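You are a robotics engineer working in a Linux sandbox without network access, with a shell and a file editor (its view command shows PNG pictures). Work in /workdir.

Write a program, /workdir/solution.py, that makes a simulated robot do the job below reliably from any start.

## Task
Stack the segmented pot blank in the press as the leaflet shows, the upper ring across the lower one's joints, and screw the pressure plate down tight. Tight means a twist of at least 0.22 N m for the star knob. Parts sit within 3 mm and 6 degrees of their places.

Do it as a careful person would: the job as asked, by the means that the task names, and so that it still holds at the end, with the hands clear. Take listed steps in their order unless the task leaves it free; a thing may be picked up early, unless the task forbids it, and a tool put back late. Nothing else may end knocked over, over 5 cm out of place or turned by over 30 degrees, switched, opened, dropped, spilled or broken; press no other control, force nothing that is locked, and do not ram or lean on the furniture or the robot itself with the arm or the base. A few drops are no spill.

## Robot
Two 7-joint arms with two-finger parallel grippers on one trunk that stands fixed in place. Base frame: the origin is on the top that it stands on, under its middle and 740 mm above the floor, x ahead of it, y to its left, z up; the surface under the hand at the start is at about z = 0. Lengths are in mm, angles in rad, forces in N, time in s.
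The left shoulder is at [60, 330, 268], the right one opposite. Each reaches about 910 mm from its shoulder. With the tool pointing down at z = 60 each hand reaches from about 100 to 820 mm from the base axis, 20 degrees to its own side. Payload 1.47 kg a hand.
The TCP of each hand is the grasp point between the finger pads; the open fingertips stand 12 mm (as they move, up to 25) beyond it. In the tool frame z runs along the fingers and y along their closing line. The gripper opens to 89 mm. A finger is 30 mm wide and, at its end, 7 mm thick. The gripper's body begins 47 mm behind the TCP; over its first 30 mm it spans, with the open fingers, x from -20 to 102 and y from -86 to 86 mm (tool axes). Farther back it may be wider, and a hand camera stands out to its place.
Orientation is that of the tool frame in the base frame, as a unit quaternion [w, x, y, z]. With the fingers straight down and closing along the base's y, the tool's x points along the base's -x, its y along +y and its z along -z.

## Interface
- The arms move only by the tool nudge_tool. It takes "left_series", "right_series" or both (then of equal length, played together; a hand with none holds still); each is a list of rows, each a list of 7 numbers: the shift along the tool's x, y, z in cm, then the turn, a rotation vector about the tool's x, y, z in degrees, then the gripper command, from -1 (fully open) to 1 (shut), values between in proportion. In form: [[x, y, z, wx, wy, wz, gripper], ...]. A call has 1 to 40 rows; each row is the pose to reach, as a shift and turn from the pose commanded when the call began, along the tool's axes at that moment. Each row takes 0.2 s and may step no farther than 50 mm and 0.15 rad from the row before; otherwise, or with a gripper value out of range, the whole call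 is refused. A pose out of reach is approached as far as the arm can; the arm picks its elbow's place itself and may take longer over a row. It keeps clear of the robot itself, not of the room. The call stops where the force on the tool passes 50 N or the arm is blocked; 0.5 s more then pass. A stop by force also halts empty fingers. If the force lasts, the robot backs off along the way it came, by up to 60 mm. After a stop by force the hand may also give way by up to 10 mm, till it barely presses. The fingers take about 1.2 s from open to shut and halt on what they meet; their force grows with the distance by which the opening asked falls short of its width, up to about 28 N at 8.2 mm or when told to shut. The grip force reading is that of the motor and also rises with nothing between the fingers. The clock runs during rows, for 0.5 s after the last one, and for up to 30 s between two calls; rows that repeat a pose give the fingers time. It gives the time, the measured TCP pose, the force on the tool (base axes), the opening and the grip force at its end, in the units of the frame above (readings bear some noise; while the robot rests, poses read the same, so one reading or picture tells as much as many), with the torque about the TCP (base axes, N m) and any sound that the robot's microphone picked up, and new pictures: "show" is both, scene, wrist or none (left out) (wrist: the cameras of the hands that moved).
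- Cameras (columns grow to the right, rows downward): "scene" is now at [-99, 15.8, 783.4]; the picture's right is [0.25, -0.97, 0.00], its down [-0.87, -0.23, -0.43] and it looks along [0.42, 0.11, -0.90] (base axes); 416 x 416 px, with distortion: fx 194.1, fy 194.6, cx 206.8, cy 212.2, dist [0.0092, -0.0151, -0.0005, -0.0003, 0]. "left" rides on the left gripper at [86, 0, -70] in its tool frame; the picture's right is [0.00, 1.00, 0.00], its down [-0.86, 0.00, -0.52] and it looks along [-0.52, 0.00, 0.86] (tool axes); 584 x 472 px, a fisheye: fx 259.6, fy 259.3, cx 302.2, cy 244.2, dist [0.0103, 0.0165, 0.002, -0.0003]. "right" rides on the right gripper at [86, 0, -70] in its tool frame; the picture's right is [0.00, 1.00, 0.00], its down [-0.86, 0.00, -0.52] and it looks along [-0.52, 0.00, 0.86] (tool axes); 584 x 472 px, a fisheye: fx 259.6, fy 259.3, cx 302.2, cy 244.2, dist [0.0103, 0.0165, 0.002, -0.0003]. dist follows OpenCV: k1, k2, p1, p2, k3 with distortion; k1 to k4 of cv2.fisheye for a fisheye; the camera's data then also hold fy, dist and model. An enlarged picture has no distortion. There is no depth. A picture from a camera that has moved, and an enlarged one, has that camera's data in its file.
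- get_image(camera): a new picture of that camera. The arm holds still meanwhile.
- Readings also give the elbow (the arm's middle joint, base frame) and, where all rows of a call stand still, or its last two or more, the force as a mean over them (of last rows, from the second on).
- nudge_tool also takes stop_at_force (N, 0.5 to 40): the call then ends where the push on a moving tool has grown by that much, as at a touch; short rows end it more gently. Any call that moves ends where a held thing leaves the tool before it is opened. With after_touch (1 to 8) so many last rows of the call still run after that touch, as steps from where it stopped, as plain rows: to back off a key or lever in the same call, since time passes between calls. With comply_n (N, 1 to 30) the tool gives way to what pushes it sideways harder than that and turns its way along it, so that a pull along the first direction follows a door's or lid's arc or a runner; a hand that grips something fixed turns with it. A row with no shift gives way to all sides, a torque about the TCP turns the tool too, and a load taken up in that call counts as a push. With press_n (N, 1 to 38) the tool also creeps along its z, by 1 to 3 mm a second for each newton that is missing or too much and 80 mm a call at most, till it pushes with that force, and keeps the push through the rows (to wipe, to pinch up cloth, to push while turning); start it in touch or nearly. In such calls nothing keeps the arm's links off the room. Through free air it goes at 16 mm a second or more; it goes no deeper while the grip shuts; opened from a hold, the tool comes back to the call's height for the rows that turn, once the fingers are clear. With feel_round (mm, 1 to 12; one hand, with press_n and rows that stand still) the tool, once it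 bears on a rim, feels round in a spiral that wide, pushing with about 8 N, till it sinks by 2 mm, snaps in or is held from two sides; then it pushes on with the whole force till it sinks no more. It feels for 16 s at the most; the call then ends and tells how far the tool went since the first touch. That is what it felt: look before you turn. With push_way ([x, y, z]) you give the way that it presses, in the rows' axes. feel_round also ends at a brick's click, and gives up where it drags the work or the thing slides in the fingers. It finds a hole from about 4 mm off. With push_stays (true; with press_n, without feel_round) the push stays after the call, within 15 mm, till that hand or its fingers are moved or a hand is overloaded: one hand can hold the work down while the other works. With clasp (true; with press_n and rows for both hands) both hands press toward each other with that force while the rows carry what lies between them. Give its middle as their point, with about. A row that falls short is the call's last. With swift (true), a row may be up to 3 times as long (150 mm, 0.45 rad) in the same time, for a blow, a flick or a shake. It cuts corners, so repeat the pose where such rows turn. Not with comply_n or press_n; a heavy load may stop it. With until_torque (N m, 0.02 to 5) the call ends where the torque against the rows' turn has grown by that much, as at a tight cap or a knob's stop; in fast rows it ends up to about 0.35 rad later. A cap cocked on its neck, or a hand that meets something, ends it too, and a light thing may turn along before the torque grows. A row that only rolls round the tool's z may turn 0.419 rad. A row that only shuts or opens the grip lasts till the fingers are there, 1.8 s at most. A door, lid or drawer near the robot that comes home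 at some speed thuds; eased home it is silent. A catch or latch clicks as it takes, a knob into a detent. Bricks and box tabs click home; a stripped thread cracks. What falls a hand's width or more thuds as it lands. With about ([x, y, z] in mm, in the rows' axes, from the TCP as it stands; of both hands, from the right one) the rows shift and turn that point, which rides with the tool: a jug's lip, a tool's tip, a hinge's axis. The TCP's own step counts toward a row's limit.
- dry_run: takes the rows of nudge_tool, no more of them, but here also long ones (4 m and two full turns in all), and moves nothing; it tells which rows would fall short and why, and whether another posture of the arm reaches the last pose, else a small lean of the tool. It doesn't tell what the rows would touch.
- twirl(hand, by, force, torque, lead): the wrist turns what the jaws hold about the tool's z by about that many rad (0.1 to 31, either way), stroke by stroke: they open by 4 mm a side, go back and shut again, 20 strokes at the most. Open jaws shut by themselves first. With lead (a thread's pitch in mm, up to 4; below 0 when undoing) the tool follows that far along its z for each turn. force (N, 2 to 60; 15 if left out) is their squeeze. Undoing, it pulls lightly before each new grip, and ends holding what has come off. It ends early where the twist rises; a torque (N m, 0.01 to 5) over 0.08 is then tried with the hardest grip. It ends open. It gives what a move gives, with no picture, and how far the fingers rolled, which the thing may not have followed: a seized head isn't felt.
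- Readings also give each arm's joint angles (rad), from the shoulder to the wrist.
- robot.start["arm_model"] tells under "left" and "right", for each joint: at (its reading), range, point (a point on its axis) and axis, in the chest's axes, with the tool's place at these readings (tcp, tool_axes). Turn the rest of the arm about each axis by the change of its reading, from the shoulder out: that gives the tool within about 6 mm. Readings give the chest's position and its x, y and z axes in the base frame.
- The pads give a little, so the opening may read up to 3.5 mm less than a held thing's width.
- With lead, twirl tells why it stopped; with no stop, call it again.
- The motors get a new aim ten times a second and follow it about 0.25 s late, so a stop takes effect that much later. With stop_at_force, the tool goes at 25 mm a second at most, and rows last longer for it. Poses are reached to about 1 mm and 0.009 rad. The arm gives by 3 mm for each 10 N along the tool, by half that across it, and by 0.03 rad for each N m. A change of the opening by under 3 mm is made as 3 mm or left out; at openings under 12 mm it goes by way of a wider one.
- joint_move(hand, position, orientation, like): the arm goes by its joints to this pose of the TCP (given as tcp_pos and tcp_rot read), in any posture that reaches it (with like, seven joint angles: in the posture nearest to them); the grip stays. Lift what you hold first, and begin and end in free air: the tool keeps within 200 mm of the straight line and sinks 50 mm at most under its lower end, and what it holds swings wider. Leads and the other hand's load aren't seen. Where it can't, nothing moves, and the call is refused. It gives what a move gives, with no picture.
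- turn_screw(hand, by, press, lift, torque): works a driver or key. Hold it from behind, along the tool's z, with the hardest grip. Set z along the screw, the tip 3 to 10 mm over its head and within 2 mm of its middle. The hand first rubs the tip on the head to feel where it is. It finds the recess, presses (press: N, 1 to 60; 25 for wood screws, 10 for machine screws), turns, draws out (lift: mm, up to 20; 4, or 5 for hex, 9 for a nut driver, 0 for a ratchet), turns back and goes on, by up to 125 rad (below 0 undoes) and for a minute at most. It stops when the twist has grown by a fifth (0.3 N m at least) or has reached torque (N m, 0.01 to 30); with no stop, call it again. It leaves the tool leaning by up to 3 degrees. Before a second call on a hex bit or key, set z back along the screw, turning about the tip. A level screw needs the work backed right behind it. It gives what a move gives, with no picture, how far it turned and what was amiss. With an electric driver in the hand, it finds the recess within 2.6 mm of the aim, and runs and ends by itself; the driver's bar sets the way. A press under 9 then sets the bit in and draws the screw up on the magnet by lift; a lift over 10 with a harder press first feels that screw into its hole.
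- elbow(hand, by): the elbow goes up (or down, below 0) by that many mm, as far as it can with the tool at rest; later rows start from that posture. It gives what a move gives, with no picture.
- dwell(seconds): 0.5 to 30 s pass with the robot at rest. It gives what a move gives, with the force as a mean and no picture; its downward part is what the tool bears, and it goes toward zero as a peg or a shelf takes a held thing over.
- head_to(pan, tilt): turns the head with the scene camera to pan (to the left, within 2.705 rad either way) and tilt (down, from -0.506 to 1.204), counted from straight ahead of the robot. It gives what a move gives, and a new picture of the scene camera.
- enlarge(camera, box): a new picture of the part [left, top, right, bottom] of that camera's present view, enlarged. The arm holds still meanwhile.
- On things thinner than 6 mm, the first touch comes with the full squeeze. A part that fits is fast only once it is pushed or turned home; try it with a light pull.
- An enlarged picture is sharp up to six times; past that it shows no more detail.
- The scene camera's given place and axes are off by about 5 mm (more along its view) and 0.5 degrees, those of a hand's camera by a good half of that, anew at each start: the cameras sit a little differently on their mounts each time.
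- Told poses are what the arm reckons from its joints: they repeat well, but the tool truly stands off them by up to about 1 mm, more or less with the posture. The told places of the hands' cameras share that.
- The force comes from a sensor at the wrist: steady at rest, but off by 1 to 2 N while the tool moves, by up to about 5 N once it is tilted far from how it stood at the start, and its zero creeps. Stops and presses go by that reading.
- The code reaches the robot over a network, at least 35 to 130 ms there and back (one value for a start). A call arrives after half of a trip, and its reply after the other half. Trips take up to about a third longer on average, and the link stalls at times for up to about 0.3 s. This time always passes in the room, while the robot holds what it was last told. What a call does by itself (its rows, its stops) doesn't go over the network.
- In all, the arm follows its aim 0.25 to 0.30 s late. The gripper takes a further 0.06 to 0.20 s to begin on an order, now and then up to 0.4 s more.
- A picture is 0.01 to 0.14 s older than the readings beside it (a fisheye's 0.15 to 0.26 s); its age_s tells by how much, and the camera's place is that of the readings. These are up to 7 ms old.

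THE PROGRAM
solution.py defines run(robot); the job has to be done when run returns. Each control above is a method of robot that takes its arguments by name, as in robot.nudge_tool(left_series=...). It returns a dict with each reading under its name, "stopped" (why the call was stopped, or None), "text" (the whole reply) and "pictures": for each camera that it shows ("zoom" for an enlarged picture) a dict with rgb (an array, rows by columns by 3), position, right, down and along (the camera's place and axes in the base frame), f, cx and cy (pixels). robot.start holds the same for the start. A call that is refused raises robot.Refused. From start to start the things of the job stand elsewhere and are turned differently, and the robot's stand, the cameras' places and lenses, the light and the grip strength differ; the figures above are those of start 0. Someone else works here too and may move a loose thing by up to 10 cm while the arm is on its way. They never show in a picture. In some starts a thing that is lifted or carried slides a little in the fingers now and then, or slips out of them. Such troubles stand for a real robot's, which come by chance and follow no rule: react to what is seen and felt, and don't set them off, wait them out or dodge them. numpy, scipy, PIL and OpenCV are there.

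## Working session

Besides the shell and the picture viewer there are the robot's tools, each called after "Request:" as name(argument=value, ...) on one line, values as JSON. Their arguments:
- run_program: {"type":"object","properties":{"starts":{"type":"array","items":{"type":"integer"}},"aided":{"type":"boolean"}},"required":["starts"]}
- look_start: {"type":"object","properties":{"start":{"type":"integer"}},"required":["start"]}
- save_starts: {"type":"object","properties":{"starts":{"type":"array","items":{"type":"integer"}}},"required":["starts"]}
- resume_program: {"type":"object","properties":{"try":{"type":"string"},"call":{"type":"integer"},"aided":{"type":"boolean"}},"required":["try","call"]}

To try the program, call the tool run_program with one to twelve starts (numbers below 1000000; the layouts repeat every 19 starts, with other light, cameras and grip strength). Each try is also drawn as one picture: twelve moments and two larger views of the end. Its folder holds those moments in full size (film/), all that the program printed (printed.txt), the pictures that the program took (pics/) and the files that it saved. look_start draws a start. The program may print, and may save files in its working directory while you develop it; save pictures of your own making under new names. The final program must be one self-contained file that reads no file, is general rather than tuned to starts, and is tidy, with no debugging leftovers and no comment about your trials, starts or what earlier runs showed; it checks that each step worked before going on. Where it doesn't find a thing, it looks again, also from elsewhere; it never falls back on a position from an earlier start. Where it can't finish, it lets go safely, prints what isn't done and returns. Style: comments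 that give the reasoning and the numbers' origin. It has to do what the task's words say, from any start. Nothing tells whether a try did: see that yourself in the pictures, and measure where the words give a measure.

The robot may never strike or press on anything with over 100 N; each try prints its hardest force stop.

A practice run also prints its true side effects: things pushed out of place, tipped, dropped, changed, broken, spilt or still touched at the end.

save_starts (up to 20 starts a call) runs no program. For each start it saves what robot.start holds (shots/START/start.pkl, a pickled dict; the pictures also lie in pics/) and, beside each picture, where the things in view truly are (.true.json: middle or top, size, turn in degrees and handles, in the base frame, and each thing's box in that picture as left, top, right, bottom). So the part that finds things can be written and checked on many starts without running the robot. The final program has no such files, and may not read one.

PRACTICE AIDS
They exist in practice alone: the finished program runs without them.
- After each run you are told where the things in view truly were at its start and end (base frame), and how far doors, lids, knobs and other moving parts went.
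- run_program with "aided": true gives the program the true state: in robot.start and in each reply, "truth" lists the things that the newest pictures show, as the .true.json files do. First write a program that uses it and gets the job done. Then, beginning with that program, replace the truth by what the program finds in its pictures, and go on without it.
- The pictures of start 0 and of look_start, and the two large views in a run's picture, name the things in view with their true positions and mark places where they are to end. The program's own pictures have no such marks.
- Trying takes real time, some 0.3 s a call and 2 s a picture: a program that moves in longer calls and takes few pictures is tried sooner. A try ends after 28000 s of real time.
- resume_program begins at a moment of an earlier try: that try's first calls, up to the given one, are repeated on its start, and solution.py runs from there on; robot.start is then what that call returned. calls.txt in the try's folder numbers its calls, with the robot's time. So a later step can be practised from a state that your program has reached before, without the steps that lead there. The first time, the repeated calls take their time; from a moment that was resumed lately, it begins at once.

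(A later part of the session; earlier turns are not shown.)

Request:
run_program(starts=[0,2], aided=true)

```text
start 0: the program ran to its end; ended at 34 s after 14 calls; force stops 0; side effects: none; picture: runs/009_start0/film.png
truly, at the start (base frame, mm): walnut segment middle [159.0, 233.0, 11.0], turned 84.0 degrees; walnut segment middle [456.0, -66.0, 11.0], turned 136.0 degrees; maple segment middle [190.0, 137.0, 11.0], turned -125.0 degrees; maple segment middle [236.0, -57.0, 11.0], turned -82.0 degrees; padauk segment middle [352.0, 35.0, 11.0], turned -105.0 degrees; padauk segment middle [115.0, 431.0, 11.0], turned 113.0 degrees; walnut segment middle [222.0, -144.0, 11.0], turned 136.0 degrees; walnut segment middle [104.0, 146.0, 11.0], turned 39.0 degrees; maple segment middle [217.0, 633.0, 11.0], turned -6.0 degrees; maple segment middle [423.0, 31.0, 11.0], turned -40.0 degrees; padauk segment middle [321.0, 406.0, 11.0], turned -30.0 degrees; padauk segment middle [368.0, 481.0, 11.0], turned -141.0 degrees; pressure plate middle [311.0, -281.0, 16.0], turned -23.0 degrees; star knob middle [408.0, 349.0, 12.0], turned 141.0 degrees; leaflet middle [631.0, 221.0, 133.0], turned -90.0 degrees
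truly, at the end (base frame, mm): walnut segment middle [159.0, 233.0, 11.0], turned 84.0 degrees; walnut segment middle [456.0, -66.0, 11.0], turned 136.0 degrees; maple segment middle [190.0, 137.0, 11.0], turned -125.0 degrees; maple segment middle [236.0, -57.0, 11.0], turned -82.0 degrees; padauk segment middle [352.0, 35.0, 11.0], turned -105.0 degrees; padauk segment middle [115.0, 431.0, 11.0], turned 113.0 degrees; walnut segment middle [222.0, -144.0, 11.0], turned 136.0 degrees; walnut segment middle [104.0, 146.0, 11.0], turned 39.0 degrees; maple segment middle [217.0, 633.0, 11.0], turned -6.0 degrees; maple segment middle [423.0, 31.0, 11.0], turned -40.0 degrees; padauk segment middle [321.0, 406.0, 11.0], turned -30.0 degrees; padauk segment middle [368.0, 481.0, 11.0], turned -141.0 degrees; pressure plate middle [311.0, -281.0, 16.0], turned -23.0 degrees; star knob middle [408.0, 349.0, 12.0], turned 141.0 degrees; cork guard middle [275.0, 835.0, 12.0], turned 90.0 degrees; cork guard middle [275.0, 890.0, 12.0], turned 90.0 degrees
5.1 right [ 204. -705.  313.] [-2.5   0.04  1.3   1.75  0.    1.7   0.  ] [-2.421  0.028  1.213  1.752  0.012  1.698 -0.01 ] None
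6.4 left [331. 130. 348.] [ 0.56 -0.26 -0.04  1.94  0.14  1.72 -2.61] [ 0.567 -0.262 -0.035  1.944  0.138  1.714 -2.604] None
7.8 left [391. 221. 340.] [ 0.35 -0.6   0.01  2.31 -0.07  1.24 -2.77] [ 0.354 -0.597  0.005  2.309 -0.065  1.248 -2.766] None
14.8 left [331. 480. 348.] [-0.45 -0.33  0.03  2.01 -0.11  1.74  2.72] [-0.48  -0.333  0.061  2.005 -0.105  1.744  2.707] None
18.8 left [203. 705. 313.] [-2.5   0.04  1.3   1.75  0.    1.7   0.  ] [-2.171  0.016  0.958  1.752  0.017  1.696 -0.017] None
21.3 right [ 417. -433.  371.] [-0.93 -0.09  0.59  1.68  0.07  1.85 -1.3 ] [-0.885 -0.093  0.548  1.684  0.065  1.848 -1.29 ] None
23.7 right [ 331. -130.  348.] [ 0.56 -0.26 -0.04  1.94  0.14  1.72 -2.61] [ 0.562 -0.257 -0.031  1.941  0.141  1.719 -2.609] None
30.5 right [ 331. -480.  348.] [-0.45 -0.33  0.03  2.01 -0.11  1.74  2.72] [-0.475 -0.335  0.056  2.007 -0.105  1.742  2.717] None
34.4 right [ 204. -705.  313.] [-2.5   0.04  1.3   1.75  0.    1.7   0.  ] [-2.075  0.021  0.864  1.747  0.017  1.702 -0.016] None

start 2: the program ran to its end; ended at 32 s after 14 calls; force stops 0; side effects: none; picture: runs/009_start2/film.png
truly, at the start (base frame, mm): walnut segment middle [304.0, -84.0, 11.0], turned 117.0 degrees; walnut segment middle [563.0, -582.0, 11.0], turned -36.0 degrees; maple segment middle [213.0, -268.0, 11.0], turned 130.0 degrees; maple segment middle [115.0, -567.0, 11.0], turned -121.0 degrees; padauk segment middle [205.0, -731.0, 11.0], turned 95.0 degrees; padauk segment middle [202.0, 39.0, 11.0], turned 18.0 degrees; walnut segment middle [360.0, -604.0, 11.0], turned -68.0 degrees; walnut segment middle [195.0, -439.0, 11.0], turned 143.0 degrees; maple segment middle [64.0, -127.0, 11.0], turned -56.0 degrees; maple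 segment middle [477.0, -547.0, 11.0], turned 99.0 degrees; padauk segment middle [442.0, 80.0, 11.0], turned -8.0 degrees; padauk segment middle [194.0, -171.0, 11.0], turned -160.0 degrees; pressure plate middle [340.0, -725.0, 16.0], turned 90.0 degrees; star knob middle [361.0, 155.0, 12.0], turned 108.0 degrees; leaflet middle [578.0, -265.0, 133.0], turned -95.0 degrees; steel spike middle [410.0, 340.0, 52.0], turned 90.0 degrees
truly, at the end (base frame, mm): walnut segment middle [304.0, -84.0, 11.0], turned 117.0 degrees; walnut segment middle [563.0, -582.0, 11.0], turned -36.0 degrees; maple segment middle [213.0, -268.0, 11.0], turned 130.0 degrees; maple segment middle [115.0, -567.0, 11.0], turned -121.0 degrees; padauk segment middle [205.0, -731.0, 11.0], turned 95.0 degrees; padauk segment middle [202.0, 39.0, 11.0], turned 18.0 degrees; walnut segment middle [360.0, -604.0, 11.0], turned -68.0 degrees; walnut segment middle [195.0, -439.0, 11.0], turned 143.0 degrees; maple segment middle [64.0, -127.0, 11.0], turned -56.0 degrees; maple segment middle [477.0, -547.0, 11.0], turned 99.0 degrees; padauk segment middle [442.0, 80.0, 11.0], turned -8.0 degrees; padauk segment middle [194.0, -171.0, 11.0], turned -160.0 degrees; pressure plate middle [340.0, -725.0, 16.0], turned 90.0 degrees; star knob middle [361.0, 155.0, 12.0], turned 108.0 degrees; boxwood handle middle [310.0, 920.0, 40.0], turned 90.0 degrees; cork guard middle [275.0, 445.0, 12.0], turned 90.0 degrees
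2.6 right [ 204. -705.  314.] [-2.5   0.04  1.3   1.75  0.    1.7   0.  ] [-2.152  0.014  0.937  1.754  0.017  1.696 -0.019] None
4.7 left [331. 130. 348.] [ 0.56 -0.26 -0.04  1.94  0.14  1.72 -2.61] [ 0.565 -0.258 -0.038  1.943  0.141  1.717 -2.608] None
11.5 left [331. 480. 348.] [-0.44 -0.33  0.03  2.01 -0.11  1.74  2.72] [-0.463 -0.337  0.045  2.011 -0.105  1.738  2.714] None
15.4 left [204. 705. 314.] [-2.5   0.04  1.3   1.75  0.    1.7   0.  ] [-2.201  0.024  0.99   1.747  0.016  1.702 -0.012] None
17.8 right [ 416. -433.  376.] [-0.79 -0.1   0.45  1.68  0.07  1.85 -1.3 ] [-0.822 -0.101  0.478  1.682  0.072  1.85  -1.302] None
20.0 right [ 331. -130.  348.] [ 0.56 -0.26 -0.04  1.94  0.14  1.72 -2.61] [ 0.555 -0.262 -0.026  1.946  0.141  1.714 -2.611] None
21.4 right [ 338. -205.  340.] [ 0.47 -0.75  0.02  2.4  -0.08  1.32 -2.65] [ 0.497 -0.75  -0.003  2.398 -0.099  1.319 -2.628] None
28.2 right [ 331. -480.  348.] [-0.45 -0.33  0.03  2.01 -0.11  1.74  2.72] [-0.483 -0.333  0.061  2.007 -0.103  1.742  2.71 ] None
32.1 right [ 204. -705.  314.] [-2.5   0.04  1.3   1.75  0.    1.7   0.  ] [-2.154  0.023  0.941  1.749  0.017  1.702 -0.012] None
```

```bash
cd /workdir && ls -la . src dev runs | head -100
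```

```text
.:
total 64
drwxr-xr-x  8 agent agent  4096 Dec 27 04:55 .
drwxr-xr-x 22 root  root   4096 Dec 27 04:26 ..
drwxr-xr-x  2 agent agent  4096 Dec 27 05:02 dev
drwxr-xr-x  2 agent agent  4096 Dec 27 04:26 pics
drwxr-xr-x 12 agent agent  4096 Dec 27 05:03 runs
drwxr-xr-x 21 agent agent  4096 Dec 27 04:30 shots
-rw-r--r--  1 agent agent 25554 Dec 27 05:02 solution.py
drwxr-xr-x  2 agent agent  4096 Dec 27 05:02 src
drwxr-xr-x  3 agent agent  4096 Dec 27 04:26 start0

dev:
total 2644
drwxr-xr-x 2 agent agent    4096 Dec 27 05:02 .
drwxr-xr-x 8 agent agent    4096 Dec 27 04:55 ..
-rw-r--r-- 1 agent agent    4268 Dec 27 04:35 base.py
-rw-r--r-- 1 agent agent    3069 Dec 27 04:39 fitlib.py
-rw-r--r-- 1 agent agent     581 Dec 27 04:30 lay.py
-rw-r--r-- 1 agent agent 2634757 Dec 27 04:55 m.png
-rw-r--r-- 1 agent agent    1683 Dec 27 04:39 meas1.py
-rw-r--r-- 1 agent agent    1989 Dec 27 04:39 meas2.py
-rw-r--r-- 1 agent agent     558 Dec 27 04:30 mont.py
-rw-r--r-- 1 agent agent   12136 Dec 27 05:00 sol.py
-rw-r--r-- 1 agent agent     992 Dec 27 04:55 t_balls.py
-rw-r--r-- 1 agent agent    1564 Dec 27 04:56 t_dry.py
-rw-r--r-- 1 agent agent    1244 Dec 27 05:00 t_dry2.py
-rw-r--r-- 1 agent agent    1374 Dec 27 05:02 t_survey.py
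-rw-r--r-- 1 agent agent     673 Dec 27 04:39 x0.pkl

runs:
total 48
drwxr-xr-x 12 agent agent 4096 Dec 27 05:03 .
drwxr-xr-x  8 agent agent 4096 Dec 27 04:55 ..
drwxr-xr-x  4 agent agent 4096 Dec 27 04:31 002_start0
drwxr-xr-x  4 agent agent 4096 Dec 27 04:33 003_start0
drwxr-xr-x  4 agent agent 4096 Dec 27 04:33 003_start1
drwxr-xr-x  4 agent agent 4096 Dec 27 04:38 004_start0
drwxr-xr-x  4 agent agent 4096 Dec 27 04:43 005_start0
drwxr-xr-x  4 agent agent 4096 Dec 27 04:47 006_start0
drwxr-xr-x  4 agent agent 4096 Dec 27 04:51 007_start0
drwxr-xr-x  4 agent agent 4096 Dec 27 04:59 008_start0
drwxr-xr-x  4 agent agent 4096 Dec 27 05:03 009_start0
drwxr-xr-x  4 agent agent 4096 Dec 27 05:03 009_start2

src:
total 40
drwxr-xr-x 2 agent agent  4096 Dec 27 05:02 .
drwxr-xr-x 8 agent agent  4096 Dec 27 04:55 ..
-rw-r--r-- 1 agent agent  4943 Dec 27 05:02 10_geometry.py
-rw-r--r-- 1 agent agent   685 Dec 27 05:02 20_vision.py
-rw-r--r-- 1 agent agent  7193 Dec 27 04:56 30_arm.py
-rw-r--r-- 1 agent agent 11359 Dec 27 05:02 40_motion.py
```

```bash
cd /workdir && cat src/10_geometry.py src/20_vision.py src/30_arm.py
```

```text
"""Stacks the segmented pot blank in the press and screws the pressure plate down.

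Lengths are in mm, angles in rad, forces in N, all in the base frame unless said otherwise.
"""
import cv2
import numpy as np
from scipy.spatial.transform import Rotation

# ------------------------------------------------------------------------------------------------
# The kit, as measured in close pictures from several sides
# ------------------------------------------------------------------------------------------------
SEG_LENGTH, SEG_WIDTH, SEG_HEIGHT = 71.0, 24.0, 22.0
RING_RADIUS = 50.0                      # from the rod to a segment's middle, and to a label's
LABEL_SIZE = (14.0, 36.0)
BOARD_HALF, BOARD_TOP = 95.0, 18.0
FENCE_HEIGHT = 2.5                      # the sloped walls of the channel that takes the lower ring
ROD_RADIUS, ROD_TOP, ROD_PITCH = 5.0, 108.0, 1.5
PLATE_RADIUS, PLATE_THICK, HUB_RADIUS, HUB_TOP, PLATE_BORE = 66.0, 12.0, 20.0, 32.0, 5.4
KNOB_HEIGHT, KNOB_WIDTH = 24.0, 40.0    # the width is that across two pairs of its six lobes
LEAFLET_HALF, LEAFLET_DEPTH, LEAFLET_TOP, LEAFLET_LEAN = 210.0, 193.0, 265.0, 0.47

# The leaflet: pairs go in this order on their labels, then in the same order on top, where each
# wood lies 30 degrees anticlockwise (from above) of its lower self, across a joint.
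WOODS = ("walnut", "maple", "padauk")
UPPER_TURN = np.radians(30)

HANDS = ("left", "right")
UP = np.array([0.0, 0.0, 1.0])


class Trouble(Exception):
    """A step went wrong; it may be tried again."""


# ------------------------------------------------------------------------------------------------
# Geometry
# ------------------------------------------------------------------------------------------------
def turn(vector):
    return Rotation.from_rotvec(vector).as_matrix()


def turn_z(angle):
    return turn([0.0, 0.0, angle])


def turn_between(a, b):
    """The rotation vector that takes the axes a to the axes b, given along a."""
    return Rotation.from_matrix(a.T @ b).as_rotvec()


def wrap(angle, period=2 * np.pi):
    return (angle + period / 2) % period - period / 2


def heading(angle):
    return np.array([np.cos(angle), np.sin(angle), 0.0])


def azimuth(vector):
    return np.arctan2(vector[1], vector[0])


def norm(vectors):
    return np.linalg.norm(vectors, axis=-1)


def unit(vectors):
    return vectors / (norm(vectors)[..., None] + 1e-12)


def pose(place=(0.0, 0.0, 0.0), axes=np.eye(3)):
    matrix = np.eye(4)
    matrix[:3, :3], matrix[:3, 3] = axes, place
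    return matrix


def level_pose(x, y, z, yaw):
    return pose((x, y, z), turn_z(yaw))


def shifted(matrix, by):
    return pose(by) @ matrix


def inverse(matrix):
    return np.linalg.inv(matrix)


def apply(matrix, points):
    return np.asarray(points, float) @ matrix[:3, :3].T + matrix[:3, 3]


def tool_axes(camera_side, lean=0.0):
    """Fingers down, the camera towards that azimuth, the body leaning to the camera's side."""
    return turn_z(camera_side) @ np.diag([1.0, -1.0, -1.0]) @ turn([0.0, -lean, 0.0])


def rectangle(x0, x1, y0, y1):
    return np.array([[x0, y0], [x1, y0], [x1, y1], [x0, y1]], float)


def circle(radius, corners=36):
    angles = np.arange(corners) * 2 * np.pi / corners
    return np.c_[radius * np.cos(angles), radius * np.sin(angles)]


def at_height(outline, z):
    return np.c_[outline, np.full(len(outline), z)]


class Prism:
    """A convex, anticlockwise outline drawn out from one height to another, set at a pose."""

    def __init__(self, outline, bottom, top, frame=np.eye(4)):
        self.outline, self.bottom, self.top, self.frame = outline, bottom, top, frame
        sides = np.roll(outline, -1, axis=0) - outline
        normals = unit(np.c_[sides[:, 1], -sides[:, 0]])
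        self.normals = np.vstack([at_height(normals, 0.0), UP, -UP])
        self.offsets = np.r_[(normals * outline).sum(1), top, -bottom]

    def moved(self, frame):
        return Prism(self.outline, self.bottom, self.top, frame @ self.frame)

    def corners(self):
        return apply(self.frame, np.vstack([at_height(self.outline, z) for z in (self.bottom, self.top)]))

    def distance(self, points):
        """Distance from the nearest face's plane: exact over a face, too small past an edge."""
        return (apply(inverse(self.frame), points) @ self.normals.T - self.offsets).max(-1)

    def hides(self, eye, points, shrink):
        """Whether the lines of sight from the eye to the points pass through the shrunk prism."""
        back = inverse(self.frame)
        eye, points = apply(back, eye), apply(back, points)
        rates = (points - eye) @ self.normals.T
        rates[np.abs(rates) < 1e-9] = 1e-9
        crossings = (self.offsets - shrink - self.normals @ eye) / rates
        enter = np.where(rates < 0, crossings, 0.0).max(1)
        leave = np.where(rates > 0, crossings, 1.0).min(1)
        return np.maximum(enter, 0.0) < np.minimum(leave, 1.0)


def project(lens, frame, points):
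    """Pixels of points for a camera at this frame, by the lens data that come with a picture."""
    local = (np.asarray(points, float) - frame[:3, 3]) @ frame[:3, :3]
    flat = local[..., :2]
    if lens.get("model") == "fisheye":
        off_axis = norm(flat) + 1e-9
        angle = np.arctan2(off_axis, local[..., 2])
        flat = flat * (angle * np.polyval([*lens["dist"][::-1], 1], angle ** 2) / off_axis)[..., None]
    else:
        flat = flat / np.maximum(local[..., 2:], 1.0)
    return flat * [lens["f"], lens.get("fy", lens["f"])] + [lens["cx"], lens["cy"]]
def hand_solids(t,o): return []
class View:
    def __init__(s,p,m,o): s.p=p
# ------------------------------------------------------------------------------------------------
# The arm's kinematics and its bulk
# ------------------------------------------------------------------------------------------------
# Balls that cover the links, read off pictures of the arm: the link's number, the middle (from the
# shoulder, with all joints at zero and the arm upright) and the radius. The left arm is the
# mirror image.
LINK_BALLS = np.array([
    (0, 0, 0, -262, 62), (0, -65, 0, -240, 35), (0, 0, 0, -215, 48), (0, 0, 0, -175, 48),
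    (0, 0, 0, -135, 48), (0, 0, 0, -95, 48), (0, 0, 0, -55, 48),
    (1, 0, 0, 0, 50), (1, 0, 45, 0, 48),
    (2, 0, 92, 0, 46), (2, 0, 88, 55, 44), (2, 0, 68, 110, 48), (2, 0, 15, 150, 52),
    (3, 0, 0, 205, 45), (3, 20, 0, 255, 48), (3, 52, -10, 293, 48),
    (4, 52, -72, 293, 44), (4, 25, -68, 345, 42), (4, 0, -38, 400, 44), (4, -25, 0, 450, 42),
    (5, -25, 0, 500, 38), (5, -25, 0, 545, 36), (5, -25, 0, 590, 36), (5, -25, 0, 635, 40),
    (6, -25, 30, 635, 38), (6, -65, 25, 640, 40), (6, -101, 0, 640, 44), (6, -101, 0, 690, 42)], float)

# The same for the gripper, in the tool frame: its body, the camera with its shroud, and one
# finger with its linkage, whose y counts from the pad's face.
BODY_BALLS = np.array([
    (0, 0, -140, 42), (0, 14, -105, 39), (0, -14, -105, 39), (0, 30, -70, 23), (0, -30, -70, 23),
    (30, 25, -72, 25), (30, -25, -72, 25), (55, 0, -85, 34), (82, 0, -80, 24)], float)
FINGER_BALLS = np.array([
    (11, 4, 20, 5), (-11, 4, 20, 5), (0, 5, 19, 6), (0, 7, 5, 9), (0, 8, -15, 12), (0, 25, -33, 11),
    (0, 42, -45, 10)], float)

TIP = 25.0      # the fingertips stand this far beyond the TCP at openings under 45 mm


def hand_balls(opening):
    finger = FINGER_BALLS + [0, opening / 2, 0, 0]
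    return np.vstack([BODY_BALLS, finger, finger * [1, -1, 1, 1]])


def ball_gaps(a, a_radii, b, b_radii):
    """The least gap between two sets of balls, for each of many postures."""
    squares = (a ** 2).sum(-1)[..., :, None] + (b ** 2).sum(-1)[..., None, :] - 2 * a @ np.swapaxes(b, -1, -2)
    return (np.sqrt(np.maximum(squares, 0.0)) - a_radii[:, None] - b_radii).min((-1, -2))


class Kinematics:
    """One arm's chain, worked out for many postures (rows of seven joint angles) at once."""

    def __init__(self, start, hand):
        model = start["arm_model"][hand]
        chest = pose(start["chest position"], np.array(start["chest axes"]).T)
        self.limits = np.array(model["range"])
        self.points = apply(chest, model["point"])
        self.axes = unit(np.array(model["axis"]) @ chest[:3, :3].T)
        self.shoulder = self.points[0].copy()
        self.sense = np.sign(self.axes[0, 2])       # the left arm's roll joints count the other way
        # Refer everything to the posture with all joints at zero.
        to_zero = self.links(-np.array([model["at"]]))[0]
        self.tool = to_zero[7] @ chest @ pose(model["tcp"], Rotation.from_matrix(
            np.array(model["tool_axes"]).T).as_matrix())
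        self.points = np.array([apply(link, point) for link, point in zip(to_zero, self.points)])
        self.axes = np.array([link[:3, :3] @ axis for link, axis in zip(to_zero, self.axes)])

    def links(self, postures):
        frames = np.tile(np.eye(4), (len(postures), 8, 1, 1))
        for i, (point, axis) in enumerate(zip(self.points, self.axes)):
            cross = np.cross(np.eye(3), axis)
            angles = postures[:, i, None, None]
            step = frames[:, i + 1]
            step[:, :3, :3] += np.sin(angles) * cross + (1 - np.cos(angles)) * (cross @ cross)
            step[:, :3, 3] = point - step[:, :3, :3] @ point
            frames[:, i + 1] = frames[:, i] @ step
        return frames

    def tool_poses(self, postures):
        return self.links(postures)[:, 7] @ self.tool

    def solve(self, goals, postures, rounds=30):
        """Damped least squares from the given postures; also tells which of them got there."""
        postures = np.array(postures, float)
        goals = np.broadcast_to(goals, (len(postures), 4, 4))
        for _ in range(rounds):
            links = self.links(postures)
            tools = links[:, 7] @ self.tool
            axes = np.einsum("nijk,ik->nij", links[:, :7, :3, :3], self.axes)
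            points = np.einsum("nijk,ik->nij", links[:, :7, :3, :3], self.points) + links[:, :7, :3, 3]
            twist = Rotation.from_matrix(goals[:, :3, :3] @ np.swapaxes(tools[:, :3, :3], 1, 2)).as_rotvec()
            errors = np.c_[(goals[:, :3, 3] - tools[:, :3, 3]) / 300, twist]    # 300 mm weigh as 1 rad
            if np.abs(errors).max() < 1e-4:
                break
            rates = np.concatenate([np.cross(axes, tools[:, None, :3, 3] - points) / 300, axes], axis=2)
            square = np.swapaxes(rates, 1, 2) @ rates + 1e-3 * np.eye(6)
            steps = (rates @ np.linalg.solve(square, errors[..., None]))[..., 0]
            postures += steps * np.minimum(1, 0.5 / (np.abs(steps).max(1, keepdims=True) + 1e-9))
            postures[:, ::2] = wrap(postures[:, ::2])
        return postures, (np.abs(errors).max(1) < 1e-3) & (self.slack(postures) > 0)

    def slack(self, postures):
        """How far each posture is from its nearest joint limit."""
        return np.minimum(postures - self.limits[:, 0], self.limits[:, 1] - postures).min(-1)

    def seeds(self, goal):
        """Postures to search from: the elbow up or swung aside, the wrist plain or rolled over."""
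        towards = azimuth(goal[:3, 3] - self.shoulder)
        wrist = towards - azimuth(goal[:3, 0])
        seeds = [(towards - swing, tip, swing, 2.0, roll, 0.9, wrist + roll)
                 for swing, tip in ((0, 0.1), (0.6, 0.6), (-0.6, 0.6), (1.2, 0.9), (-1.2, 0.9),
                                    (1.0, -0.6), (-1.0, -0.6))
                 for roll in (0, 1.2, -1.2, 2.5, -2.5)]
        seeds = np.array(seeds)
        seeds[:, ::2] = wrap(self.sense * seeds[:, ::2])
        return seeds

    def balls(self, postures, in_tool):
        """Middles and radii of the links' balls and then of those given in the tool frame."""
        links = self.links(postures)
        numbers = np.r_[LINK_BALLS[:, 0].astype(int), np.full(len(in_tool), 7)]
        middles = np.vstack([LINK_BALLS[:, 1:4] * [1, self.sense, 1] + self.shoulder,
                             apply(self.tool, in_tool[:, :3])])
        frames = links[:, numbers]
        middles = np.einsum("nbjk,bk->nbj", frames[..., :3, :3], middles) + frames[..., :3, 3]
        return middles, np.r_[LINK_BALLS[:, 4], in_tool[:, 3]], numbers


# The head's mast: its foot, and the bar that leans back from there.
MAST_BALLS = np.array([(0, 0, 0, 45)] + [(15 - 0.265 * z, 0, 55 + z, 27) for z in range(0, 680, 35)], float)


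def own_clearance(middles, radii, numbers):
    """The gap between the far end of an arm and its near end, for each posture."""
    gaps = [ball_gaps(middles[:, far], radii[far], middles[:, near], radii[near])
            for far, near in ((numbers >= 5, numbers <= 2), (numbers == 7, (numbers == 3) | (numbers == 4)),
                              (numbers == 4, numbers <= 1))]
    return np.min(gaps, axis=0)
```

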